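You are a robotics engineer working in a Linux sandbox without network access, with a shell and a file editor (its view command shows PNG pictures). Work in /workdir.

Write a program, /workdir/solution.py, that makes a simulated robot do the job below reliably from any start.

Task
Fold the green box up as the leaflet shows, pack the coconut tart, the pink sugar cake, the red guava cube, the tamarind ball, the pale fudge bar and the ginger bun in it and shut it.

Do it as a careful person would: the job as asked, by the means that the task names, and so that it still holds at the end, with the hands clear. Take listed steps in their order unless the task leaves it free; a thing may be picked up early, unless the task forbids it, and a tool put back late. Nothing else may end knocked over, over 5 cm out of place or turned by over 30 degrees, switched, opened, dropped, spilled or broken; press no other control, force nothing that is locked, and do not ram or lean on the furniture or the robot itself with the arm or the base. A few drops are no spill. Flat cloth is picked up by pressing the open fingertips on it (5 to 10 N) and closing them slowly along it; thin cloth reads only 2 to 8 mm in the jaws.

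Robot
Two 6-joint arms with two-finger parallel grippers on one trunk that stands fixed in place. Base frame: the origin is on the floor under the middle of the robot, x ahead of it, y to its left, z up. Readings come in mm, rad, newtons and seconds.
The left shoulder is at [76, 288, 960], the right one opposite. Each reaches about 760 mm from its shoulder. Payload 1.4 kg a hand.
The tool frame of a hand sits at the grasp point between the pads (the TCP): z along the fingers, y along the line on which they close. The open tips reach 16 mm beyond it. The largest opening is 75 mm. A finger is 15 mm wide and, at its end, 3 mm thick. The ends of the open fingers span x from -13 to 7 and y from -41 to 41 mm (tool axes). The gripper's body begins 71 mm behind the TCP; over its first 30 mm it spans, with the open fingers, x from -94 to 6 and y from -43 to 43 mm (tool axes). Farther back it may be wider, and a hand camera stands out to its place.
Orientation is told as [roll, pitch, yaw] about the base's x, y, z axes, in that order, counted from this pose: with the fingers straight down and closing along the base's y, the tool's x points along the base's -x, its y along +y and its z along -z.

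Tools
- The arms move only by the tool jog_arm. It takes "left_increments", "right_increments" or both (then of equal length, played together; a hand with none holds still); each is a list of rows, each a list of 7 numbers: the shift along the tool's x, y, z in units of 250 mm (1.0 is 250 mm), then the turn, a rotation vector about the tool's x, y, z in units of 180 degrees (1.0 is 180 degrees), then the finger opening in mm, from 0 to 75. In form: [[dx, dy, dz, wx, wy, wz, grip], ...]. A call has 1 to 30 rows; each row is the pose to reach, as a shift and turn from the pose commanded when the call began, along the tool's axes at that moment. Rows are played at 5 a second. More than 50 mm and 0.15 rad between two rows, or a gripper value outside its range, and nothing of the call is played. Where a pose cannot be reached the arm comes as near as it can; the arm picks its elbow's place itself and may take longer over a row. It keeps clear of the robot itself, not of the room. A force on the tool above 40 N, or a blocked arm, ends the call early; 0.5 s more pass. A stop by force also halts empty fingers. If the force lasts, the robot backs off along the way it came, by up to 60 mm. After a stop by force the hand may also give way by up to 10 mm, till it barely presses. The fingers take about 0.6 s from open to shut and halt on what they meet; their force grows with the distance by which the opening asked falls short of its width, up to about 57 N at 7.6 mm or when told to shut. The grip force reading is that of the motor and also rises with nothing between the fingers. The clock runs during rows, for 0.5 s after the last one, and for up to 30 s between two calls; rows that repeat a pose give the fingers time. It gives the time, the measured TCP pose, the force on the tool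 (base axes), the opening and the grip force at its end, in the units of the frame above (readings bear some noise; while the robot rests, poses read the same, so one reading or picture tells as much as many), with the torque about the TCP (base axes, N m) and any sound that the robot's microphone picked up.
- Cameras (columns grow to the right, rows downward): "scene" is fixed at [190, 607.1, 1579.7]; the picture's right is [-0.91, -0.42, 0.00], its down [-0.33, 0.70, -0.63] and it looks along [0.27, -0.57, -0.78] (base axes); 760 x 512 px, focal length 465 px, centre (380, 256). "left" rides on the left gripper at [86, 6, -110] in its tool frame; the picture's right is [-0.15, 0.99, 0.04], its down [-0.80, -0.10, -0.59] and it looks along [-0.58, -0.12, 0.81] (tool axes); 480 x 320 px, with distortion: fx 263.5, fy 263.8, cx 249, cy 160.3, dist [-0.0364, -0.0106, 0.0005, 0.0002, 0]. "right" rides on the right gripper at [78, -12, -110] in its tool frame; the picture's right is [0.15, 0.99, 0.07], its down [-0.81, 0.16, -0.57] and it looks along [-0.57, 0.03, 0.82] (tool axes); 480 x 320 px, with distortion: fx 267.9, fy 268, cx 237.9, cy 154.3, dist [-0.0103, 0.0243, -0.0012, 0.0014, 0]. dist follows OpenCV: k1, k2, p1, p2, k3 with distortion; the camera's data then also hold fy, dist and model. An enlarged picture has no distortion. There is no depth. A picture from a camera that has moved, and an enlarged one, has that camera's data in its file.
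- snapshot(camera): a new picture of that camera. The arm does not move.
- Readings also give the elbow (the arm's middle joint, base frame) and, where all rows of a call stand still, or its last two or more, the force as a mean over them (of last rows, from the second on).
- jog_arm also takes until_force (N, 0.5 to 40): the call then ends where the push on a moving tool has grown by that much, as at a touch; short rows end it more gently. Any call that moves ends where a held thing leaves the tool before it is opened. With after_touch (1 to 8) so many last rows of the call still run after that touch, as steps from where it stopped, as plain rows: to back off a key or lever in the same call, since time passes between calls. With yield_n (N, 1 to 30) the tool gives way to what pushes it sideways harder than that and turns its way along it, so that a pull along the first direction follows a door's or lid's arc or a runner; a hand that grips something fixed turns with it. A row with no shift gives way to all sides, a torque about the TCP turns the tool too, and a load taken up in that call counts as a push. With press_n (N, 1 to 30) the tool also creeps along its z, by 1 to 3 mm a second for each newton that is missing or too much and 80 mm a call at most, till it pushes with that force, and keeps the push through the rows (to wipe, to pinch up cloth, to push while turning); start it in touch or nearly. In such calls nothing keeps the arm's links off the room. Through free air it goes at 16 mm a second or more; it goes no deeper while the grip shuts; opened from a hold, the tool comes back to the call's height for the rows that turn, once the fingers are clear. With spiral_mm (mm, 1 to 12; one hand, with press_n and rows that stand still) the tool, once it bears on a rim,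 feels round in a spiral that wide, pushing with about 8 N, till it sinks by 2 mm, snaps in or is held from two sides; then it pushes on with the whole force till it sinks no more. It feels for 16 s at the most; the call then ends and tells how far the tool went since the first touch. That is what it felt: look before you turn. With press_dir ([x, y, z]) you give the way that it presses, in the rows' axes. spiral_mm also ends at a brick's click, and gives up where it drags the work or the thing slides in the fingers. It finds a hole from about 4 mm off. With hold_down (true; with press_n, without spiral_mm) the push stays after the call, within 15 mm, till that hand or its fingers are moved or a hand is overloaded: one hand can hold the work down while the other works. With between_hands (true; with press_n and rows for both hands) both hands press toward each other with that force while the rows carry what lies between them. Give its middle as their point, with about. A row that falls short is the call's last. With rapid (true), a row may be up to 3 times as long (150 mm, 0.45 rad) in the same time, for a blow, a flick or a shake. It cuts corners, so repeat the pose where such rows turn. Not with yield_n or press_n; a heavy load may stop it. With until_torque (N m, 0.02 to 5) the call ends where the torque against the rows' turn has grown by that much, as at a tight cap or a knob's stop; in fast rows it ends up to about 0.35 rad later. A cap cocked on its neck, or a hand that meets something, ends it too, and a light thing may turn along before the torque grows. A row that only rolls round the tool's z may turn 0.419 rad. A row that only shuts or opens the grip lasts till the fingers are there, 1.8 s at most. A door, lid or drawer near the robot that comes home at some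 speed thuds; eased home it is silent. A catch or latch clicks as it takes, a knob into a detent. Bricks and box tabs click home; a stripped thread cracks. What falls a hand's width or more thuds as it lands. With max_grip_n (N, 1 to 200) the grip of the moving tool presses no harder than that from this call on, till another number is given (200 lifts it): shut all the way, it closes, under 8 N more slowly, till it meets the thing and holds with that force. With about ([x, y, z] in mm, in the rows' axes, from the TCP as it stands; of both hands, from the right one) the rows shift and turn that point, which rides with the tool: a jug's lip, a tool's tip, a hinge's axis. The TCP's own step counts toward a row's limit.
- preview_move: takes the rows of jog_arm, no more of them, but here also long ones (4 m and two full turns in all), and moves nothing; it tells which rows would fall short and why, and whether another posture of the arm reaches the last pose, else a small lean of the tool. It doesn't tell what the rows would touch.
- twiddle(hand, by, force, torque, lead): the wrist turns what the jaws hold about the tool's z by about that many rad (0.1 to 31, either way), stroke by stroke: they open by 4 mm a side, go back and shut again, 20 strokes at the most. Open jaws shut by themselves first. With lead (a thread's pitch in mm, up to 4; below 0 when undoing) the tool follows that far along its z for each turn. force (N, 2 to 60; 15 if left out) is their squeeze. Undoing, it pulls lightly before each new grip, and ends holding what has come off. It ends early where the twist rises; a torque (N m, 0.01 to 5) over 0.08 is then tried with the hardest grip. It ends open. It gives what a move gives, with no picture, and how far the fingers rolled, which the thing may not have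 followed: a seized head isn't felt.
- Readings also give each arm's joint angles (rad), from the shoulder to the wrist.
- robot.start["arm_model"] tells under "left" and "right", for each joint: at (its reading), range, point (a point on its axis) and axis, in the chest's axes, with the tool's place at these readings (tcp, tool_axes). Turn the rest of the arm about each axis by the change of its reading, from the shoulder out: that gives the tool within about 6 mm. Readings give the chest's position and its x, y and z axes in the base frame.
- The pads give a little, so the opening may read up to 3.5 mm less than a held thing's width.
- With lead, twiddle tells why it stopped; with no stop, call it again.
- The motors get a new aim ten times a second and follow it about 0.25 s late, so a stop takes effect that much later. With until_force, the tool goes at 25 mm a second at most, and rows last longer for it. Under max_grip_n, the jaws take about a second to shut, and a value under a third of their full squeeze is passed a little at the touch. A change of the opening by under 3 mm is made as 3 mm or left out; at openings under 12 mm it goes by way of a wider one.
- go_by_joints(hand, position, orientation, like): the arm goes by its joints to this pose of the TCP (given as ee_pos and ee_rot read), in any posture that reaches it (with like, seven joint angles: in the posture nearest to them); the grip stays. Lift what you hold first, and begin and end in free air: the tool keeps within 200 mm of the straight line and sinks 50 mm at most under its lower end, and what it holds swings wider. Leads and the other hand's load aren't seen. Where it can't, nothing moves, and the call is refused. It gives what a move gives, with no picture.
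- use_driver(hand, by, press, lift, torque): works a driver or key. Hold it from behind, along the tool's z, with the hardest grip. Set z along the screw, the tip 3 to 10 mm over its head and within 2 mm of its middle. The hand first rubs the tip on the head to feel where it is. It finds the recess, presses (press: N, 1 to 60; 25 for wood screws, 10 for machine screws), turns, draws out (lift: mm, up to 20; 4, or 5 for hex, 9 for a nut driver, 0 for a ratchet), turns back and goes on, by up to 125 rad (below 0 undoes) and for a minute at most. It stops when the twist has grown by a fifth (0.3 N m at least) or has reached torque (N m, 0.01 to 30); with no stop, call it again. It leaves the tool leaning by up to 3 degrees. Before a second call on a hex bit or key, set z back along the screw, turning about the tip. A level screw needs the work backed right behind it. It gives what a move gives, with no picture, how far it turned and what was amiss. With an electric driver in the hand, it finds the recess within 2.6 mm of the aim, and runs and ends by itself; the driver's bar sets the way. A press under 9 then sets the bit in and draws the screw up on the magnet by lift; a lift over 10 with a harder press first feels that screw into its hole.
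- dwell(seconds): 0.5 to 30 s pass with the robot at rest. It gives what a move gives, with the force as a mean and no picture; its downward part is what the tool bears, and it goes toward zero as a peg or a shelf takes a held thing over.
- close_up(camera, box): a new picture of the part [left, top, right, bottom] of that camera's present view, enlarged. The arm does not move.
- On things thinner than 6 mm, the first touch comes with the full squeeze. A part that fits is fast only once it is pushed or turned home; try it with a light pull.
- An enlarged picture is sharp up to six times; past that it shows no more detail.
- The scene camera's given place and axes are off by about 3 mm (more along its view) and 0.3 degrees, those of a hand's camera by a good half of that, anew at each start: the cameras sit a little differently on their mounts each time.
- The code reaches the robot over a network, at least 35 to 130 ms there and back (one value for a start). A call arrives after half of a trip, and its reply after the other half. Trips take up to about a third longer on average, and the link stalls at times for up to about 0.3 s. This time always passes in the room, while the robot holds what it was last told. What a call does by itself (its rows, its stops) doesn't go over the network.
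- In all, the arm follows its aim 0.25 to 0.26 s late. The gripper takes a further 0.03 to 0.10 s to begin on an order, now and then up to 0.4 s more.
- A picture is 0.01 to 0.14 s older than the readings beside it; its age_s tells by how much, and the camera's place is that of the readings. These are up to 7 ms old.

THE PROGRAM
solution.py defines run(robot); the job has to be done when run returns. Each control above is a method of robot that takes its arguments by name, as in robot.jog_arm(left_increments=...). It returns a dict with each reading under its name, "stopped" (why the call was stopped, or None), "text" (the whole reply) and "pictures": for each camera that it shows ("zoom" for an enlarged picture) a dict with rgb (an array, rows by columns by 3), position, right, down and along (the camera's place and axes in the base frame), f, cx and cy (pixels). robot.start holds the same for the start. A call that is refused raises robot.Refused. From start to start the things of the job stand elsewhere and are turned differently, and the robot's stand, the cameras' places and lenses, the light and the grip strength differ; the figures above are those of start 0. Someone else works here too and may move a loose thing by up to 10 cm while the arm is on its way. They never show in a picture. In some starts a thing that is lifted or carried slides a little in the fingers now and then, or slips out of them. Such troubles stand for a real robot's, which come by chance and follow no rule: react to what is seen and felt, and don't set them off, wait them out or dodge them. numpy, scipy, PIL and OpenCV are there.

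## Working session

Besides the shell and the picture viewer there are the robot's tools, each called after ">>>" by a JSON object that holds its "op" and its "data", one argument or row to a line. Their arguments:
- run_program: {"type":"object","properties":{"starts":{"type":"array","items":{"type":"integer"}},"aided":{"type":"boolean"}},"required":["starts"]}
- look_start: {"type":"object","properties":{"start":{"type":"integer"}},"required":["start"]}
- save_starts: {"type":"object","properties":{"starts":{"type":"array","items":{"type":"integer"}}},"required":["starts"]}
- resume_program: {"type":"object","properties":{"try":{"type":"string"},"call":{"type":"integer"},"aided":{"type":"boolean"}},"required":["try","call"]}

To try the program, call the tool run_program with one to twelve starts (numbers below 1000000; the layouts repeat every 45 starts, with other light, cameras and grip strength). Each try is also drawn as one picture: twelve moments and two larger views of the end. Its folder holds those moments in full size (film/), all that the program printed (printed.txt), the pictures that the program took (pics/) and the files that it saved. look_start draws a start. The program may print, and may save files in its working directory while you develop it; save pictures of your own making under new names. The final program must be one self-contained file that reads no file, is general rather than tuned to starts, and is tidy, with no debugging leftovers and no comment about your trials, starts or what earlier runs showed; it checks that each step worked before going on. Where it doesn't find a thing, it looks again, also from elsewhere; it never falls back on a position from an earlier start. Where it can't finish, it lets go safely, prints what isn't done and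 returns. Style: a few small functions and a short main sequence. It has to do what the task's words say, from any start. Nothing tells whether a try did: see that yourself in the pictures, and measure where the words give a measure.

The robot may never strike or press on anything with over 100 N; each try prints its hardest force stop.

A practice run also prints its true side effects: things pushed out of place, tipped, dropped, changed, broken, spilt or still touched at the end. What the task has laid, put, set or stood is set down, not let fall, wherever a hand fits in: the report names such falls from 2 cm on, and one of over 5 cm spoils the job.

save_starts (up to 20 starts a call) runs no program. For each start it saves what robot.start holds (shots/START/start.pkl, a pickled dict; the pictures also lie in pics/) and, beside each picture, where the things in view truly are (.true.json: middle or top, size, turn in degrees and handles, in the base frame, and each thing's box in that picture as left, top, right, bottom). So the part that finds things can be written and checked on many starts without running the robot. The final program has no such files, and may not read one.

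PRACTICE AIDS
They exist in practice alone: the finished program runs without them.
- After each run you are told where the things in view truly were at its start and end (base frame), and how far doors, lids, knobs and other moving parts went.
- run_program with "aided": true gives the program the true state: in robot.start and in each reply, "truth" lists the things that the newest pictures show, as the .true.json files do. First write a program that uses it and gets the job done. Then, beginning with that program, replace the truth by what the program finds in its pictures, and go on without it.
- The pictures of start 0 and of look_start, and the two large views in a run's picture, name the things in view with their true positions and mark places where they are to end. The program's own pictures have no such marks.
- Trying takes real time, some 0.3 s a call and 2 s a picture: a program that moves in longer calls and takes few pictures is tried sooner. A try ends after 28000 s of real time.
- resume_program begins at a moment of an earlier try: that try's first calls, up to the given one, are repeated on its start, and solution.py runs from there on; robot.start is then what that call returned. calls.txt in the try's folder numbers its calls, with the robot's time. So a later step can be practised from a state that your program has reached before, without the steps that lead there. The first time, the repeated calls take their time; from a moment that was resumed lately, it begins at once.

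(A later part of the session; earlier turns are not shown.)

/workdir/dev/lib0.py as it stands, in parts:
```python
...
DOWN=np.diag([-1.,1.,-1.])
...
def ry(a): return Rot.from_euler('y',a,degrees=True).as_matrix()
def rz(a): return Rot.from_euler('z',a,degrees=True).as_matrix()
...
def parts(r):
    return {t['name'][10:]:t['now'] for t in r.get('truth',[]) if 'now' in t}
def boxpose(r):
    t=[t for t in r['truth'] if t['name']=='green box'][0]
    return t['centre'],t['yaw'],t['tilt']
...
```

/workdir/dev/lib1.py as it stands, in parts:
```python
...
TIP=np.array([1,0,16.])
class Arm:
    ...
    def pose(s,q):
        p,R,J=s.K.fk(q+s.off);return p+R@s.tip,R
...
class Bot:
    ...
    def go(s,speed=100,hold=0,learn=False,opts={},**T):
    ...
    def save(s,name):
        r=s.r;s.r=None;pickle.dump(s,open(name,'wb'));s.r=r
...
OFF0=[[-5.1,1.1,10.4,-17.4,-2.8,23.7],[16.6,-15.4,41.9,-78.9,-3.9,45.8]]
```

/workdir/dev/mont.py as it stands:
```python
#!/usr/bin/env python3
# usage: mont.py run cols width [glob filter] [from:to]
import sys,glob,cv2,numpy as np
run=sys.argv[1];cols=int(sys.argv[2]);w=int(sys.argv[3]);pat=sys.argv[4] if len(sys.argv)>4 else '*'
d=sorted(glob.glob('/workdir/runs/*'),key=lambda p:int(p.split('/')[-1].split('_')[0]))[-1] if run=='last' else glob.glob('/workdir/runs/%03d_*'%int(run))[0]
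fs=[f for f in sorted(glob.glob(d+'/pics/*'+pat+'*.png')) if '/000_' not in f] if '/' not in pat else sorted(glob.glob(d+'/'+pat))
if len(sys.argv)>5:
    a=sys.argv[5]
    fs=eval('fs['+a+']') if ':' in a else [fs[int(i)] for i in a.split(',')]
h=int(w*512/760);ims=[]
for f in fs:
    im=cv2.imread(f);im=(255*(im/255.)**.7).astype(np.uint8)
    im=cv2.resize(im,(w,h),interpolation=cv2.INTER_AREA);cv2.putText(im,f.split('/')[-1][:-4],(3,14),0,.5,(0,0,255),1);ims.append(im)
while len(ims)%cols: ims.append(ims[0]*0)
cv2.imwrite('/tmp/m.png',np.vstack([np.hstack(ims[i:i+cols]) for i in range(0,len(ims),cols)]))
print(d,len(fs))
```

>>> {"op": "run_program", "data": {
  "starts": [0],
  "aided": true
}}

```text
start 0: the program ran to its end; ended at 54 s after 39 calls; force stops 1, the hardest at 40 N; side effects: sweet box inner is still touched; picture: runs/017_start0/film.png
truly, at the start (base frame, mm): green box middle [428.0, 93.0, 738.0], turned 19.0 degrees; coconut tart middle [664.0, -187.0, 751.0], turned -24.0 degrees; green box inside top [427.0, 95.0, 739.0], turned 19.0 degrees; pink sugar cake middle [620.0, -255.0, 752.0], turned -53.0 degrees; red guava cube middle [514.0, -202.0, 752.0], turned 165.0 degrees; tamarind ball middle [566.0, -325.0, 753.0], turned 88.0 degrees; pale fudge bar middle [590.0, -146.0, 750.0], turned -166.0 degrees; ginger bun middle [499.0, -278.0, 752.0], turned 173.0 degrees; green box left side middle [307.0, 51.0, 738.0], turned to 0.0 degrees (shut 90.0, open 0.0); green box left back ear middle [273.0, 149.0, 738.0], turned to 0.0 degrees (shut 90.0, open 0.0); green box left front ear middle [341.0, -48.0, 738.0], turned to 0.0 degrees (shut 90.0, open 0.0); green box back wall middle [394.0, 191.0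, 738.0], turned to -0.0 degrees (shut 90.0, open 0.0); green box front wall middle [462.0, -4.0, 738.0], turned to -0.0 degrees (shut 90.0, open 0.0); green box wall top middle [470.0, -28.0, 738.0], turned to -0.0 degrees (shut 90.0, open 0.0); green box left lid wing middle [249.0, 248.0, 738.0], turned to 0.0 degrees (shut 90.0, open 0.0); green box inner wall middle [478.0, -51.0, 738.0], turned to 0.0 degrees (shut 90.0, open 0.0)
truly, at the end (base frame, mm): green box middle [434.0, 80.0, 738.0], turned 20.0 degrees; coconut tart middle [664.0, -187.0, 751.0], turned -24.0 degrees; green box inside top [433.0, 82.0, 739.0], turned 20.0 degrees; pink sugar cake middle [620.0, -255.0, 752.0], turned -53.0 degrees; red guava cube middle [514.0, -202.0, 752.0], turned 165.0 degrees; tamarind ball middle [566.0, -325.0, 753.0], turned 88.0 degrees; pale fudge bar middle [590.0, -146.0, 750.0], turned -166.0 degrees; ginger bun middle [499.0, -278.0, 752.0], turned 173.0 degrees; green box back wall middle [399.0, 177.0, 738.0], turned to 0.0 degrees (shut 90.0, open 0.0); green box left front ear middle [350.0, -63.0, 738.0], turned to 0.0 degrees (shut 90.0, open 0.0); green box front wall middle [469.0, -17.0, 738.0], turned to -0.0 degrees (shut 90.0, open 0.0); green box wall top middle [478.0, -40.0, 738.0], turned to -0.0 degrees (shut 90.0, open 0.0); green box inner wall middle [486.0, -63.0, 738.0], turned to 0.0 degrees (shut 90.0, open 0.0); green box left back ear middle [279.0, 133.0, 738.0], turned to 0.1 degrees (shut 90.0, open 0.0); green box left side middle [314.0, 36.0, 738.0], turned to 0.0 degrees (shut 90.0, open 0.0); green box lid middle [365.0, 269.0, 738.0], turned to 0.0 degrees (shut 90.0, open 0.0)
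truly, parts that move: green box left side turns from 90 (shut) to 0 (open) degrees: 0 at the start, 0 to 0 on the way, 0 at the end; green box left back ear turns from 90 (shut) to 0 (open) degrees: 0 at the start, 0 to 0.1 on the way, 0.1 at the end; green box left front ear turns from 90 (shut) to 0 (open) degrees: 0 at the start, 0 to 0 on the way, 0 at the end; green box back wall turns from 90 (shut) to 0 (open) degrees: -0 at the start, -0 to -0 on the way, 0 at the end; green box front wall turns from 90 (shut) to 0 (open) degrees: -0 at the start, -0 to 9.7 on the way, -0 at the end; green box wall top turns from 90 (shut) to 0 (open) degrees: -0 at the start, -0.4 to 10.5 on the way, -0 at the end; green box left lid wing turns from 90 (shut) to 0 (open) degrees: 0 at the start, 0 to 0 on the way, 0 at the end; green box inner wall turns from 90 (shut) to 0 (open) degrees: 0 at the start, -0.4 to 9.6 on the way, 0 at the end
0 [ -62.  -168.    -1.7] [ -5.5 -10.5   3.4] [0.0, -0.0, -0.0]
3 [ -60.8 -167.8   -0.9] [ -1.  -11.1  -4.1] [0.4, -0.0, -0.0]
25 [ -61.2 -161.5   30.1] [  0.9 -10.9  -0.5] [9.7, 10.5, 9.6]
>> stopped in row 3 (left hand): the force on the tool passed its limit at 40 N (the readings are from after the stop); the commanded pose is now the measured one
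40 [ -64.4 -142.8   44.7] [0.  0.1 0.4] [0.6, -0.4, -0.4]
55 [ -65.3 -155.1   45.6] [-3.5 -1.3 -2.5] [0.6, -0.4, -0.4]
70 [ -60.2 -144.6   46.2] [-9.8 -2.2  0.9] [0.6, -0.4, -0.4]
80 [ -58.1 -132.4   51.7] [-9.  -2.9 -1.1] [0.6, -0.4, -0.4]
(-95, 50) [ -54.5 -134.1   29.1] [ 6.   1.4 -0.4] [0.6, -0.4, -0.4]
(-105, 30) [ -52.6 -147.4   12.1] [1.  0.3 2.8] [0.6, -0.4, -0.4]
(-135, 10) [ -54.8 -171.3    1.5] [-2.5  2.7  4.2] [0.3, -0.4, -0.4]
(-95, 30) [ -61.3 -133.5    7.8] [ 0.  -0.5 -3.3] [0.3, -0.3, -0.3]
(-125, 10) [ -54.3 -160.4    1. ] [-4.3  2.   5.1] [0.2, -0.3, -0.2]
(-82, 30) [ -55.4 -120.5   10.7] [-8.6 -1.5  1.2] [0.0, -0.2, 0.2]
(-120, 15) [ -54.5 -164.     1.6] [-0.6  1.1  4.3] [0.0, -0.1, 0.1]
(-68, 30) [ -55.7 -109.3   10.3] [-11.   -1.8   1.2] [0.0, -0.1, 0.1]
(-115, 15) [ -56.9 -146.     0.9] [7.2 0.9 0.6] [-0.0, -0.0, 0.0]
10s [ -56.9 -146.     0.9] [7.2 0.9 0.6] [-0.0, -0.0, 0.0]
```

```bash
cd /workdir; dev/mont.py last 6 280
```

```text
/workdir/runs/017_start0 17
```

View /tmp/m.png

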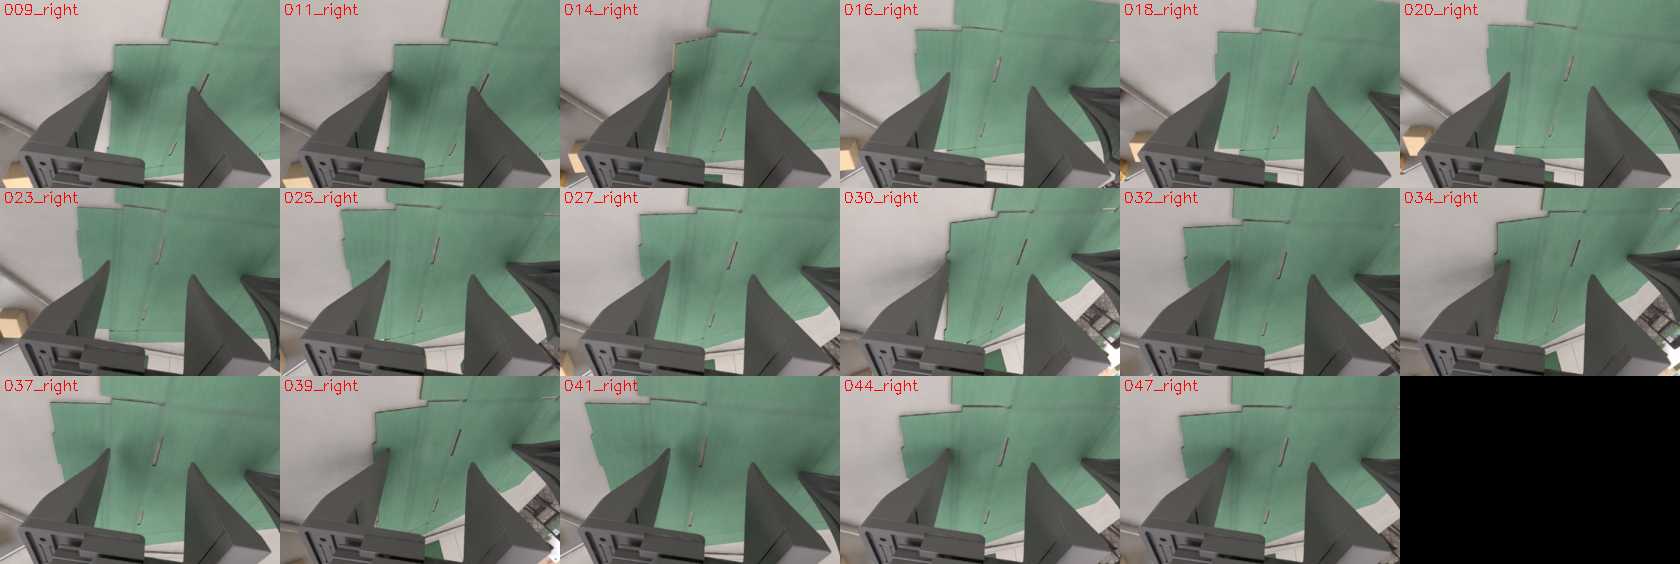

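```bash
cd /workdir; ls; ls dev runs; cat dev/lib0.py; cat dev/lib1.py
```

```text
dev
pics
runs
shots
solution.py
start0
dev:
__pycache__
an1.py
an2.py
cal1.pkl
cal1.py
cal2.py
fing.py
leaf.py
lib0.py
lib1.py
mont.py
top.py
u.py

runs:
002_start0
003_start0
004_start0
005_start0
006_start0
006_start2
007_start0
008_start0
009_start0
010_start0
011_start0
012_start0
013_start0
014_start0
015_start0
016_start0
017_start0
import numpy as np, cv2, time, pickle, os
from scipy.spatial.transform import Rotation as Rot
DOWN=np.diag([-1.,1.,-1.])
def ori(rpy): return Rot.from_euler('xyz',rpy).as_matrix()@DOWN
def rpy(R): return Rot.from_matrix(R@DOWN).as_euler('xyz')
def rx(a): return Rot.from_euler('x',a,degrees=True).as_matrix()
def ry(a): return Rot.from_euler('y',a,degrees=True).as_matrix()
def rz(a): return Rot.from_euler('z',a,degrees=True).as_matrix()
def proj(c,P):
    P=np.asarray(P,float)-np.array(c['position'])
    z=P@np.array(c['along'])
    return np.stack([c['cx']+c['f']*(P@np.array(c['right']))/z,c['cy']+c['f']*(P@np.array(c['down']))/z],-1)
class Bot:
    def __init__(s,robot):
        s.r=robot; s.last=robot.start
        s.cmd={h:(np.array(s.last[h+'_ee_pos']),ori(s.last[h+'_ee_rot'])) for h in('left','right')}
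        s.grip={h:75 for h in s.cmd}
        s.scene=robot.start['pictures'].get('scene')
    def meas(s,h): return np.array(s.last[h+'_ee_pos']),ori(s.last[h+'_ee_rot'])
    def move(s,step=40,astep=.14,hold=0,**kw):
        T={h:kw.pop(h) for h in('left','right') if h in kw}
        n=1
        for h,(p,R,g) in T.items():
            p0,R0=s.cmd[h]
            n=max(n,int(np.ceil(np.linalg.norm(p-p0)/step)),int(np.ceil(Rot.from_matrix(R0.T@R).magnitude()/astep)))
        path={}
        for h,(p,R,g) in T.items():
            p0,R0=s.cmd[h];w=Rot.from_matrix(R0.T@R).as_rotvec()
            path[h]=[(p0+(np.array(p)-p0)*t,R0@Rot.from_rotvec(w*t).as_matrix(),g) for t in list(np.arange(1,n+1)/n)+[1]*hold]
        return s.play(path,**kw)
    def play(s,path,**kw):
        n=len(next(iter(path.values())))
        for i in range(0,n,30):
            a={}
            for h,L in path.items():
                p0,R0=s.cmd[h]
                a[h+'_increments']=[[*map(float,R0.T@(p-p0)/250),*map(float,Rot.from_matrix(R0.T@R).as_rotvec()/np.pi),float(g)] for p,R,g in L[i:i+30]]
                s.cmd[h]=L[i:i+30][-1][:2]
            s.last=s.r.jog_arm(**a,**kw)
            if s.last['stopped']: print('STOP',s.last['stopped']); break
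        return s.last
    def show(s,h,tag=''):
        p,R=s.meas(h);p0,R0=s.cmd[h]
        print(tag,h,'t',s.last['t'],'cmd',p0.round(1),'err',(p-p0).round(1),np.degrees(Rot.from_matrix(R@R0.T).as_rotvec()).round(1),'F',s.last[h+'_force'],s.last[h+'_gripper_width'])
    def zoom(s,P,w=126):
        u,v=proj(s.scene,P);h=w*512/760
        u=np.clip(u,w/2,760-w/2);v=np.clip(v,h/2,512-h/2)
        return s.r.close_up(camera='scene',box=[int(u-w/2),int(v-h/2),int(u+w/2),int(v+h/2)])
def parts(r):
    return {t['name'][10:]:t['now'] for t in r.get('truth',[]) if 'now' in t}
def boxpose(r):
    t=[t for t in r['truth'] if t['name']=='green box'][0]
    return t['centre'],t['yaw'],t['tilt']
def rod(w):
    return cv2.Rodrigues(np.asarray(w,float))[0]
def logR(R): return Rot.from_matrix(R).as_rotvec()
class Kin:
    def __init__(s,start,h):
        m=start['arm_model'][h];k=[0,1,3,4,5,6]
        o=np.array(start['chest position'])
        s.at=np.array(m['at'])[k];s.rng=np.array(m['range'])[k]
        s.pt=np.array(m['point'])[k]+o;s.ax=np.array(m['axis'])[k];s.ax/=np.linalg.norm(s.ax,axis=1)[:,None]
        s.tcp=np.array(m['tcp'])+o;s.R=Rot.from_matrix(np.array(m['tool_axes']).T).as_matrix()
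    def fk(s,q,full=False):
        R=np.eye(3);t=np.zeros(3);A=[];P=[]
        for a,p,d in zip(s.ax,s.pt,q-s.at):
            A.append(R@a);P.append(R@p+t)
            r=rod(a*d);t=t+R@(p-r@p);R=R@r
        p=R@s.tcp+t;A=np.array(A);P=np.array(P)
        J=np.vstack([np.cross(A,p-P).T,A.T])
        return (p,R@s.R,J,P,A) if full else (p,R@s.R,J)
    def ik(s,p,R,q):
        q=np.array(q,float)
        for i in range(60):
            p0,R0,J=s.fk(q);e=np.r_[p-p0,200*logR(R@R0.T)];J[3:]*=200
            if np.abs(e).max()<.01:break
            d=np.linalg.solve(J.T@J+10*np.eye(6),J.T@e);q=np.clip(q+d*min(1,.4/np.abs(d).max()),*s.rng.T)
        return q,np.abs(e).max()
def joints(r,h): return np.array(r[h+'_joint angles'])[[0,1,3,4,5,6]]
from lib0 import *
np.set_printoptions(linewidth=200,suppress=True,precision=1)
KP=np.array([70,70,70,30,10,10.])
TIP=np.array([1,0,16.])
class Arm:
    def __init__(s,start,h,off):
        s.h=h;s.K=Kin(start,h);s.off=np.array(off)/1000;s.qc=s.K.at.copy();s.qd=s.qc.copy();s.q=s.qc.copy()
        s.dir=np.zeros(6);s.hi=np.array([7,22,14,14,15,13.])/1000;s.lo=-np.array([7,27,17,15,15,13.])/1000
        s.g=75;s.F=np.zeros(3);s.tip=TIP.copy()
    def pose(s,q):
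        p,R,J=s.K.fk(q+s.off);return p+R@s.tip,R
    def ik(s,p,R,q):
        q,e=s.K.ik(p-R@s.tip,R,q+s.off)
        if e>1: raise Exception(('IK short',s.h,p,round(e,1),list(q.round(2))))
        return np.clip(q-s.off,*s.K.rng.T)
    def row(s,p,R,g,F):
        q=s.ik(p,R,s.qd);s.dir=np.clip(s.dir+(q-s.qd)/.002,-1,1);s.qd=q
        J=s.K.fk(q+s.off)[2]
        s.qc=q+(s.hi+s.lo)/2+s.dir*(s.hi-s.lo)/2+J.T@np.r_[F,np.cross(R@s.tip,F)]/1000/KP
        s.qc=np.clip(s.qc,s.K.rng[:,0]+.01,s.K.rng[:,1]-.01)
        s.g=g;s.F=F
        return (*s.K.fk(s.qc)[:2],g)
class Bot:
    def __init__(s,robot,offs):
        s.r=robot;s.last=robot.start;s.scene=robot.start['pictures'].get('scene')
        s.A={h:Arm(robot.start,h,o) for h,o in zip(('left','right'),offs)}
    def go(s,speed=100,hold=0,learn=False,opts={},**T):
        "T[h] = list of (p,R,g[,F]); None keeps"
        T={h:(v if isinstance(v,list) else [v]) for h,v in T.items()}
        rows={h:[(*s.A[h].K.fk(s.A[h].qc)[:2],0)] for h in T}
        for k in range(max(map(len,T.values()))):
            seg={};n=1
            for h,L in T.items():
                a=s.A[h];cur=[*a.pose(a.qd),a.g,a.F];w=list(L[min(k,len(L)-1)]);w+=[None,None,None,(0,0,0)][len(w):]
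                w=[c if x is None else np.array(x,float) for c,x in zip(cur,w)];seg[h]=cur,w
                n=max(n,np.linalg.norm(w[0]-cur[0])*5/speed,np.linalg.norm(logR(w[1]@cur[1].T))/min(.09,speed/600),abs(w[2]-cur[2])*5/speed/1.5)
            n=int(np.ceil(n))
            for h,(c,w) in seg.items():
                for t in np.arange(1,n+1)/n:
                    rows[h].append(s.A[h].row(c[0]+t*(w[0]-c[0]),rod(t*logR(w[1]@c[1].T))@c[1],c[2]+t*(w[2]-c[2]),c[3]+t*(w[3]-c[3])))
        for h in T: rows[h]+=rows[h][-1:]*hold
        i=0
        while i<len(rows[h])-1:
            if any(np.linalg.norm(L[i+1][0]-L[i][0])>48 or np.linalg.norm(logR(L[i+1][1]@L[i][1].T))>.145 for L in rows.values()):
                for L in rows.values(): L.insert(i+1,((L[i][0]+L[i+1][0])/2,rod(logR(L[i+1][1]@L[i][1].T)/2)@L[i][1],L[i+1][2]))
            else: i+=1
        for i in range(0,len(rows[h])-1,30):
            a={}
            for h,L in rows.items():
                p0,R0,_=L[i]
                a[h+'_increments']=[[*map(float,R0.T@(p-p0)/250),*map(float,logR(R0.T@R)/np.pi),float(g)] for p,R,g in L[i+1:i+31]]
            s.last=s.r.jog_arm(**a,**opts)
            for l in s.last['text'].split('\n'):
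                if not l.startswith(('t:','left_','right_','chest','left joints al','right joints al','stops so')): print('>>',l)
        for h,a in s.A.items():
            q0=a.q;a.q=joints(s.last,h)
            if learn and h in T:
                e=a.qc-a.q;up=(a.dir>.99)&(a.q-q0>.004);dn=(a.dir<-.99)&(a.q-q0<-.004)
                a.hi+=.5*up*(e-a.hi);a.lo+=.5*dn*(e-a.lo)
        return s.last
    def show(s,h,tag='',O=np.zeros(3),B=np.eye(3)):
        a=s.A[h];p,R=a.pose(a.q);p0,R0=a.pose(a.qd)
        print(tag,h[0],'at',B.T@(p-O),'err',B.T@(p-p0),np.degrees(B.T@logR(R@R0.T)),'F',B.T@s.last[h+'_force'],s.last[h+'_gripper_width'])
    zoom=Bot.zoom
    def save(s,name):
        r=s.r;s.r=None;pickle.dump(s,open(name,'wb'));s.r=r
def restore(robot,name):
    s=pickle.load(open(name,'rb'));s.r=robot;return s
OFF0=[[-5.1,1.1,10.4,-17.4,-2.8,23.7],[16.6,-15.4,41.9,-78.9,-3.9,45.8]]
```

```bash
cd /workdir; cat solution.py; cat dev/u.py dev/mont.py; cat dev/cal1.py
```

```text
import sys,os
sys.path.insert(0,'/workdir/dev')
from lib1 import *
def run(robot):
    b=Bot(robot,OFF0)
    B=rz(19.1);O=np.array([428,93,736.3])
    W=lambda x,y,z:O+B@np.array([x,y,z])
    a=b.A['right']
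    def st(tag,pic=True):
        r=robot.snapshot(camera='right')
        print(tag,B.T@(a.pose(a.q)[0]-O),B.T@b.last['right_force'],[parts(r).get(k) for k in('front wall','wall top','inner wall')])
    RL=B@rz(-70)@ry(-35)@DOWN
    b.go(left=[(W(-30,55,100),RL,0),(W(-30,55,15),RL)],learn=True);b.go(left=(W(-30,55,3),),speed=20)
    b.go(left=(None,None,None,(0,0,-15)),hold=3)
    a.tip=TIP+[0,-37.5,0]
    X=-60;N=10
    RR=B@rx(15)@DOWN
    b.go(right=(W(X,-182,90),RR,75),learn=True)
    b.go(right=(W(X,-179,8),RR),learn=True)
    b.go(right=[(W(X,-177,0),RR,75,B@[0,0,-2]),(W(X,-172,0),RR,75,B@[0,4,-2]),(W(X,-172,0),RR,75,B@[0,N,-3])],speed=15,hold=2);st(0)
    for an,N in((3,10),(25,10),(40,8),(55,5),(70,2),(80,0)):
        d=np.array([0,-np.cos(np.radians(an)),np.sin(np.radians(an))])
        b.go(right=(W(*(d*(88 if an<60 else 75)+[X,-81.5,0])),RR,75,-B@d*N),speed=40);st(an)
    for y,z,t in[(-95,50,30),(-105,30,30),(-135,10,40),(-95,30,30),(-125,10,40),(-82,30,20),(-120,15,40),(-68,30,20),(-115,15,30)]:
        b.go(right=(W(X,y,z),B@rx(t)@DOWN),speed=45,hold=3);st((y,z))
    robot.dwell(seconds=10);st('10s')
    b.save('b.pkl')
import json,glob,numpy as np,cv2
def load(p):
    p=p.replace('.png','').replace('.json','')
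    c=json.load(open(p+'.json')); c['rgb']=cv2.imread(p+'.png')[...,::-1].copy(); return c
def proj(c,P):
    P=np.asarray(P,float)-np.array(c['position'])
    x=P@np.array(c['right']);y=P@np.array(c['down']);z=P@np.array(c['along'])
    x=x/z;y=y/z
    if c.get('dist') is not None:
        k1,k2,p1,p2,k3=c['dist'];r=x*x+y*y;k=1+k1*r+k2*r*r+k3*r**3
        x,y=x*k+2*p1*x*y+p2*(r+2*x*x),y*k+p1*(r+2*y*y)+2*p2*x*y
    return np.stack([c['cx']+c['f']*x,c['cy']+c.get('fy',c['f'])*y],-1)
def ray(c,uv):
    uv=np.asarray(uv,float).reshape(-1,2)
    K=np.array([[c['f'],0,c['cx']],[0,c.get('fy',c['f']),c['cy']],[0,0,1]])
    n=cv2.undistortPoints(uv[:,None],K,np.array(c.get('dist') or [0]*5,float))[:,0]
    d=n[:,:1]*np.array(c['right'])+n[:,1:]*np.array(c['down'])+np.array(c['along'])
    return d/np.linalg.norm(d,axis=1,keepdims=True)
def mosaic(cs,P):
    acc=np.zeros(P.shape[:2]+(3,));w=np.zeros(P.shape[:2])
    for c in cs:
        uv=proj(c,P).astype(np.float32)-0.5;h,ww=c['rgb'].shape[:2]
        m=(uv[...,0]>1)&(uv[...,0]<ww-2)&(uv[...,1]>1)&(uv[...,1]<h-2)
        acc+=cv2.remap(c['rgb'],uv[...,0],uv[...,1],cv2.INTER_CUBIC)*m[...,None];w+=m
    return (acc/np.maximum(w,1)[...,None]).astype(np.uint8)
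def save(p,im): cv2.imwrite(p,im[...,::-1] if im.ndim==3 else im)
#!/usr/bin/env python3
# usage: mont.py run cols width [glob filter] [from:to]
import sys,glob,cv2,numpy as np
run=sys.argv[1];cols=int(sys.argv[2]);w=int(sys.argv[3]);pat=sys.argv[4] if len(sys.argv)>4 else '*'
d=sorted(glob.glob('/workdir/runs/*'),key=lambda p:int(p.split('/')[-1].split('_')[0]))[-1] if run=='last' else glob.glob('/workdir/runs/%03d_*'%int(run))[0]
fs=[f for f in sorted(glob.glob(d+'/pics/*'+pat+'*.png')) if '/000_' not in f] if '/' not in pat else sorted(glob.glob(d+'/'+pat))
if len(sys.argv)>5:
    a=sys.argv[5]
    fs=eval('fs['+a+']') if ':' in a else [fs[int(i)] for i in a.split(',')]
h=int(w*512/760);ims=[]
for f in fs:
    im=cv2.imread(f);im=(255*(im/255.)**.7).astype(np.uint8)
    im=cv2.resize(im,(w,h),interpolation=cv2.INTER_AREA);cv2.putText(im,f.split('/')[-1][:-4],(3,14),0,.5,(0,0,255),1);ims.append(im)
while len(ims)%cols: ims.append(ims[0]*0)
cv2.imwrite('/tmp/m.png',np.vstack([np.hstack(ims[i:i+cols]) for i in range(0,len(ims),cols)]))
print(d,len(fs))
from u import *
import lib0,pickle
from lib0 import rz,rod,ori,Kin,joints,logR
from scipy.optimize import least_squares
from scipy.ndimage import map_coordinates,gaussian_filter1d
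np.set_printoptions(linewidth=200,suppress=True,precision=1)
HALF=[(0,-171.8),(40.7,-171.8),(42.5,-174.7),(73.5,-174.7),(75.3,-171.8),(100,-171.8),(103,-125),(106.5,-124.6),(106.5,-78),(109.3,-78),(109.3,-133.3),(137.2,-133.3),(147.2,-113.5),(147.2,-78),(149,-78),(149,79.5),(147.2,79.5),(147.2,109.5),(137.2,129.2),(109.3,129.2),(109.3,79.5),(106.2,82),(106.2,126),(102.5,126),(102.5,131.8),(109,134),(115,138),(124,148.5),(136.6,169.7),(136.6,257.7),(102.5,271.3),(102.5,277.6),(97,277.6),(85.2,312.3),(0,312.3)]
OUT=np.array(HALF+[(-x,y) for x,y in HALF[-2:0:-1]])
def samples(step=5):
    P=[];T=[]
    for a,b in zip(OUT,np.roll(OUT,-1,0)):
        L=np.linalg.norm(b-a);t=(b-a)/L
        if L<9: continue
        for s in np.linspace(3,L-3,max(2,int(L/step))):
            p=a+t*s;n=np.array([t[1],-t[0]])
            if cv2.pointPolygonTest(OUT.astype(np.float32),tuple(p+n*8),True)>-6: continue
            P.append([*p,0]);T.append([*n,0])
    return np.array(P),np.array(T)
SP,SN=samples()
def green(rgb):
    f=rgb.astype(np.float32)+3
    lr=np.log(f[...,1]/f[...,0]);k=np.exp(np.median(lr[(lr<.25)&(f[...,1]>70)]))
    return cv2.GaussianBlur(f[...,1]-k*f[...,0],(0,0),.8)
def moved(c,x):
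    d=dict(c);R=rod(x[3:]/200);d['position']=np.array(c['position'])+x[:3]
    for k in('right','down','along'):d[k]=R@np.array(c[k])
    return d
FING=np.array([(7,0,17),(-5,0,17),(7,3,17),(-5,3,17),(9,0,-55),(9,26,-50),(-90,26,-47),(-90,0,-47)])
def handmask(c,p,R,g=75):
    m=np.zeros(c['rgb'].shape[:2],np.uint8)
    for s in(1,-1):
        uv=proj(c,p+((FING+[0,g/2,0])*[1,s,1])@R.T);cv2.fillConvexPoly(m,cv2.convexHull(uv.astype(np.int32)),1)
    m[260:]=1
    return cv2.dilate(m,np.ones((15,15)))
def fit(c,P,N,mask):
    G=green(c['rgb']);x=np.zeros(6);mask=mask.copy();mask[:2]=mask[-2:]=1;mask[:,:2]=mask[:,-2:]=1
    T=np.cross(N,[0,0,1])
    for w in(25,16,10,6,4,4):
        d=moved(c,x);uv=proj(d,P);t=proj(d,P+T)-uv;n=np.c_[t[:,1],-t[:,0]];n/=np.linalg.norm(n,axis=1)[:,None]
        n*=np.sign(((proj(d,P+N)-uv)*n).sum(1))[:,None]
        v=P-d['position'];front=(v@d['along'])/np.linalg.norm(v,axis=1)>.6
        s=np.arange(-w,w+.1,.25);q=uv[:,None]+s[None,:,None]*n[:,None]-.5
        prof=map_coordinates(G,[q[...,1],q[...,0]],order=1);bad=map_coordinates(mask,[q[...,1],q[...,0]],order=0,cval=1)
        g=-gaussian_filter1d(prof,3,axis=1,order=1)*4*(bad==0);k=g.argmax(1);st=g.max(1)
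        ok=front&(st>4)&(k>1)&(k<len(s)-2)&(bad[:,len(s)//2-8:len(s)//2+8].max(1)==0)
        if ok.sum()<20: return None
        tgt=uv+s[k][:,None]*n
        f=lambda x:np.r_[((proj(moved(c,x),P[ok])-tgt[ok])*n[ok]).sum(1),x*.02]
        r=least_squares(f,x,loss='cauchy',f_scale=w/8);x=r.x
    return x,ok.sum(),np.median(np.abs(r.fun)),r.jac.T@r.jac,tgt[ok],P[ok],n[ok]
if __name__=='__main__':
  res={}
  for run in('006_start0','006_start2'):
    st,log=pickle.load(open(f'/workdir/runs/{run}/log.pkl','rb'));ims=[]
    for i,(h,cmd,r) in enumerate(log):
        if not r['pictures']: continue
        rd=log[i-1][2];c=r['pictures'][h]
        try: O,yaw,_=lib0.boxpose(r)
        except: continue
        B=rz(yaw);O=np.array(O)+[0,0,1.5]
        p=np.array(rd[h+'_ee_pos']);R=ori(rd[h+'_ee_rot'])
        m=handmask(c,p,R)
        o=fit(c,O+SP@B.T,SN@B.T,m)
        if o is None: continue
        x=o[0];dR=rod(x[3:]/200);tip=p+16*R[:,2];dt=c['position']+x[:3]+dR@(tip-c['position'])-tip
        sd=np.sqrt(np.diag(np.linalg.inv(o[3])))*.5
        if sd.max()<2.5 and run[-1]=='0':print(h[0],o[1],round(o[2],2),sd.max().round(1),'tip',dt,'rot',np.degrees(x[3:]/200),'tool',R.T@dt,np.degrees(R.T@x[3:]/200))
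        res.setdefault((run,h),[]).append(dict(c={k:v for k,v in c.items() if k!='rgb'},rd=rd,cmd=cmd,o=o,O=O,yaw=yaw))
        im=c['rgb'].copy();im[m>0]//=2
        for u in o[4]:cv2.circle(im,tuple(u.astype(int)),1,(255,0,0),-1)
        ims.append(im)
    if run[-1]=='0': save('/tmp/m.png',np.vstack([np.hstack(ims[k*12:k*12+4]) for k in range(3)]))
  pickle.dump(res,open('cal1.pkl','wb'))
```

View /workdir/start0/pics/000_scene.png

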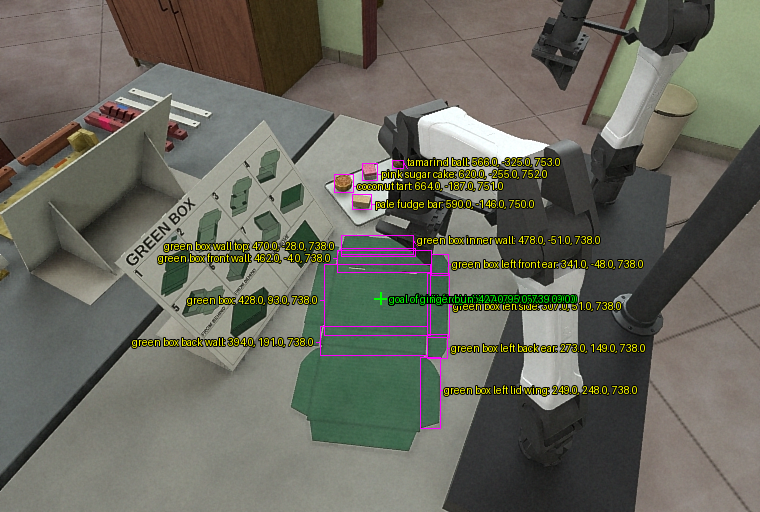

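```bash
cd /workdir; grep -h ">>" runs/01*/printed.txt | cut -c1-420 | sort | uniq | head -12
cat > solution.py <<'E'
import sys,os
sys.path.insert(0,'/workdir/dev')
from lib1 import *
def run(robot):
    b=Bot(robot,OFF0)
    B=rz(19.1);O=np.array([428,93,736.3])
    W=lambda x,y,z:O+B@np.array([x,y,z])
    a=b.A['left']
    def st(tag):
        r=robot.snapshot(camera='left');c,y,t=boxpose(r)
        p,R=a.pose(a.q)
        print(tag,B.T@(p-O),round(np.degrees(np.arcsin(R[2,1])),1),B.T@b.last['left_force'],b.last['left_gripper_width'],b.last['left_grasp_force'],[parts(r).get(k) for k in('left side','right side')],B.T@(c-O),y,t)
    s=-1
    T=lambda t:B@ry(-s*t)@rz(-90)@DOWN
    out=np.sign((T(0)[:,1]@B[:,0])*s)
    a.tip=TIP+[0,out*37.5,0]
    b.go(left=[(W(s*158,0,100),T(-6),75),(W(s*157,0,12),T(-6))],learn=True)
    b.go(left=[(W(s*155,0,0),T(-6),75,[0,0,-2]),(W(s*146,0,0),T(-6),75,B@[-s*2,0,-2])],speed=20,hold=2);st('edge')
    a.tip=TIP.copy()
    b.go(left=(W(s*110,0,1.5),T(-2.2),75,[0,0,-14]),speed=20,hold=3);st('press')
    a.g=0
    b.go(left=(None,None,0,[0,0,-14]),hold=5,opts=dict(max_grip_n=8));st('shut')
    a.tip=TIP+[0,-out*b.last['left_gripper_width']/2,0]
    for t in(5,15,25,35):
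        b.go(left=(None,T(t),0,[0,0,-14]),speed=25,hold=1);st(t)
    a.g=75
    b.go(left=(None,None,75,[0,0,-14]),hold=3);st('open')
    b.go(left=(a.pose(a.qd)[0]+[0,0,40],None,75));st('up')
    robot.dwell(seconds=10);st('10s')
    b.save('b.pkl')
E
```

```text
>> right hand out of reach, approached as far as the arm can: row 1 (row 1: joint 4 at its end (1 is at the shoulder); short by 14.0 mm and 0.035 rad)
>> right hand out of reach, approached as far as the arm can: row 1 (row 1: joint 4 at its end (1 is at the shoulder); short by 15.0 mm and 0.0 rad)
>> right hand out of reach, approached as far as the arm can: row 1 (row 1: joint 4 at its end (1 is at the shoulder); short by 17.0 mm and 0.052 rad)
>> right hand out of reach, approached as far as the arm can: row 1 (row 1: joint 4 at its end (1 is at the shoulder); short by 19.0 mm and 0.017 rad)
>> right hand out of reach, approached as far as the arm can: row 1 (row 1: joint 4 at its end (1 is at the shoulder); short by 2.0 mm and 0.07 rad)
>> right hand out of reach, approached as far as the arm can: row 1 (row 1: joint 4 at its end (1 is at the shoulder); short by 4.0 mm and 0.017 rad)
>> right hand out of reach, approached as far as the arm can: row 1 (row 1: joint 4 at its end (1 is at the shoulder); short by 5.0 mm and 0.017 rad)
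>> right hand out of reach, approached as far as the arm can: row 1 (row 1: joint 4 at its end (1 is at the shoulder); short by 9.0 mm and 0.052 rad)
>> right hand out of reach, approached as far as the arm can: row 1 (row 1: the arm would meet the other arm; short by 10.0 mm and 0.0 rad)
>> right hand out of reach, approached as far as the arm can: row 1 (row 1: the arm would meet the other arm; short by 29.0 mm and 0.052 rad)
>> right hand out of reach, approached as far as the arm can: row 1 (row 1: the arm would meet the other arm; short by 30.0 mm and 0.052 rad)
>> right hand out of reach, approached as far as the arm can: row 1 (row 1: the arm would meet the other arm; short by 9.0 mm and 0.0 rad)
```

>>> {"op": "run_program", "data": {
  "starts": [0],
  "aided": true
}}

```text
start 0: the program ran to its end; ended at 36 s after 21 calls; force stops 0; side effects: none; picture: runs/018_start0/film.png
truly, at the start (base frame, mm): green box middle [428.0, 93.0, 738.0], turned 19.0 degrees; coconut tart middle [664.0, -187.0, 751.0], turned -24.0 degrees; green box inside top [427.0, 95.0, 739.0], turned 19.0 degrees; pink sugar cake middle [620.0, -255.0, 752.0], turned -53.0 degrees; red guava cube middle [514.0, -202.0, 752.0], turned 165.0 degrees; tamarind ball middle [566.0, -325.0, 753.0], turned 88.0 degrees; pale fudge bar middle [590.0, -146.0, 750.0], turned -166.0 degrees; ginger bun middle [499.0, -278.0, 752.0], turned 173.0 degrees; green box left side middle [307.0, 51.0, 738.0], turned to 0.0 degrees (shut 90.0, open 0.0); green box left back ear middle [273.0, 149.0, 738.0], turned to 0.0 degrees (shut 90.0, open 0.0); green box left front ear middle [341.0, -48.0, 738.0], turned to 0.0 degrees (shut 90.0, open 0.0); green box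 back wall middle [394.0, 191.0, 738.0], turned to -0.0 degrees (shut 90.0, open 0.0); green box front wall middle [462.0, -4.0, 738.0], turned to -0.0 degrees (shut 90.0, open 0.0); green box wall top middle [470.0, -28.0, 738.0], turned to -0.0 degrees (shut 90.0, open 0.0); green box left lid wing middle [249.0, 248.0, 738.0], turned to 0.0 degrees (shut 90.0, open 0.0); green box inner wall middle [478.0, -51.0, 738.0], turned to 0.0 degrees (shut 90.0, open 0.0)
truly, at the end (base frame, mm): green box middle [424.0, 94.0, 738.0], turned 18.0 degrees; coconut tart middle [664.0, -187.0, 751.0], turned -24.0 degrees; green box inside top [424.0, 95.0, 739.0], turned 18.0 degrees; red guava cube middle [514.0, -202.0, 752.0], turned 165.0 degrees; tamarind ball middle [566.0, -325.0, 753.0], turned 88.0 degrees; pale fudge bar middle [590.0, -146.0, 750.0], turned -166.0 degrees; ginger bun middle [499.0, -278.0, 752.0], turned 173.0 degrees; green box left side middle [303.0, 53.0, 738.0], turned to 0.0 degrees (shut 90.0, open 0.0); green box left front ear middle [336.0, -47.0, 738.0], turned to 0.0 degrees (shut 90.0, open 0.0); green box left back ear middle [271.0, 151.0, 738.0], turned to 0.0 degrees (shut 90.0, open 0.0); green box front wall middle [457.0, -5.0, 738.0], turned to 0.0 degrees (shut 90.0, open 0.0); green box back wall middle [392.0, 192.0, 738.0], turned to -0.0 degrees (shut 90.0, open 0.0); green box wall top middle [465.0, -28.0, 738.0], turned to 0.0 degrees (shut 90.0, open 0.0); green box inner wall middle [472.0, -51.0, 738.0], turned to -0.0 degrees (shut 90.0, open 0.0); green box left lid wing middle [248.0, 250.0, 738.0], turned to 0.0 degrees (shut 90.0, open 0.0); green box right side middle [546.0, 134.0, 738.0], turned to 0.0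 degrees (shut 90.0, open 0.0)
truly, parts that move: green box left side turns from 90 (shut) to 0 (open) degrees: 0 at the start, 0 to 8.6 on the way, 0 at the end; green box left back ear turns from 90 (shut) to 0 (open) degrees: 0 at the start, 0 to 0 on the way, 0 at the end; green box left front ear turns from 90 (shut) to 0 (open) degrees: 0 at the start, 0 to 0 on the way, 0 at the end; green box back wall turns from 90 (shut) to 0 (open) degrees: -0 at the start, -0 to -0 on the way, -0 at the end; green box front wall turns from 90 (shut) to 0 (open) degrees: -0 at the start, -0 to -0 on the way, 0 at the end; green box wall top turns from 90 (shut) to 0 (open) degrees: -0 at the start, -0 to -0 on the way, 0 at the end; green box left lid wing turns from 90 (shut) to 0 (open) degrees: 0 at the start, 0 to 0 on the way, 0 at the end; green box inner wall turns from 90 (shut) to 0 (open) degrees: 0 at the start, 0 to 0 on the way, -0 at the end
edge [-140.5    4.3   -0.5] 6.6 [-3.3  6.   2.1] 75.0 0.1 [-0.0, None] [7.9 1.5 1.7] 20.0 0
press [-107.     3.8   -0.1] 2.0 [ 0.   3.8 14.6] 74.8 0.0 [-0.0, None] [7.9 1.5 1.7] 20.0 0
shut [-109.9    4.3   -0.8] 1.4 [-2.5  3.6 14.9] 68.0 7.3 [0.2, None] [7.9 1.5 1.7] 20.0 0
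5 [-74.5   6.1  -0.2] -4.1 [-3.5  3.7 14.4] 67.5 5.7 [8.6, None] [7.9 1.5 1.7] 20.0 0
15 [-70.1   5.9  -1.3] -14.2 [-1.5  3.9 12.1] 50.6 0.1 [0.0, None] [4.8 1.5 1.7] 19.0 0
25 [-68.2   5.2  -8.1] -24.1 [-1.2  2.1  9.6] 19.6 0.1 [0.0, None] [-0.9  0.3  1.7] 19.0 0
35 [-69.6   5.8 -16.7] -34.0 [-4.8  4.6  7.7] 0.0 24.2 [0.0, None] [-5.1  0.7  1.7] 18.0 0
open [-96.9   6.1   3.2] -41.0 [ 1.1 -5.  11.9] 73.9 0.0 [0.0, None] [-5.1  0.7  1.7] 18.0 0
up [-75.7  -7.9  40.2] -35.5 [-0.5 -0.2 -1.2] 74.6 0.1 [0.0, None] [-3.5  2.3  1.7] 18.0 0
10s [-75.7  -7.9  40.2] -35.5 [-0.5 -0.2 -1.2] 74.6 0.1 [0.0, None] [-3.5  2.3  1.7] 18.0 0
```

```bash
cd /workdir; python3 dev/mont.py last 3 480 left 0:6
```

```text
/workdir/runs/018_start0 6
```

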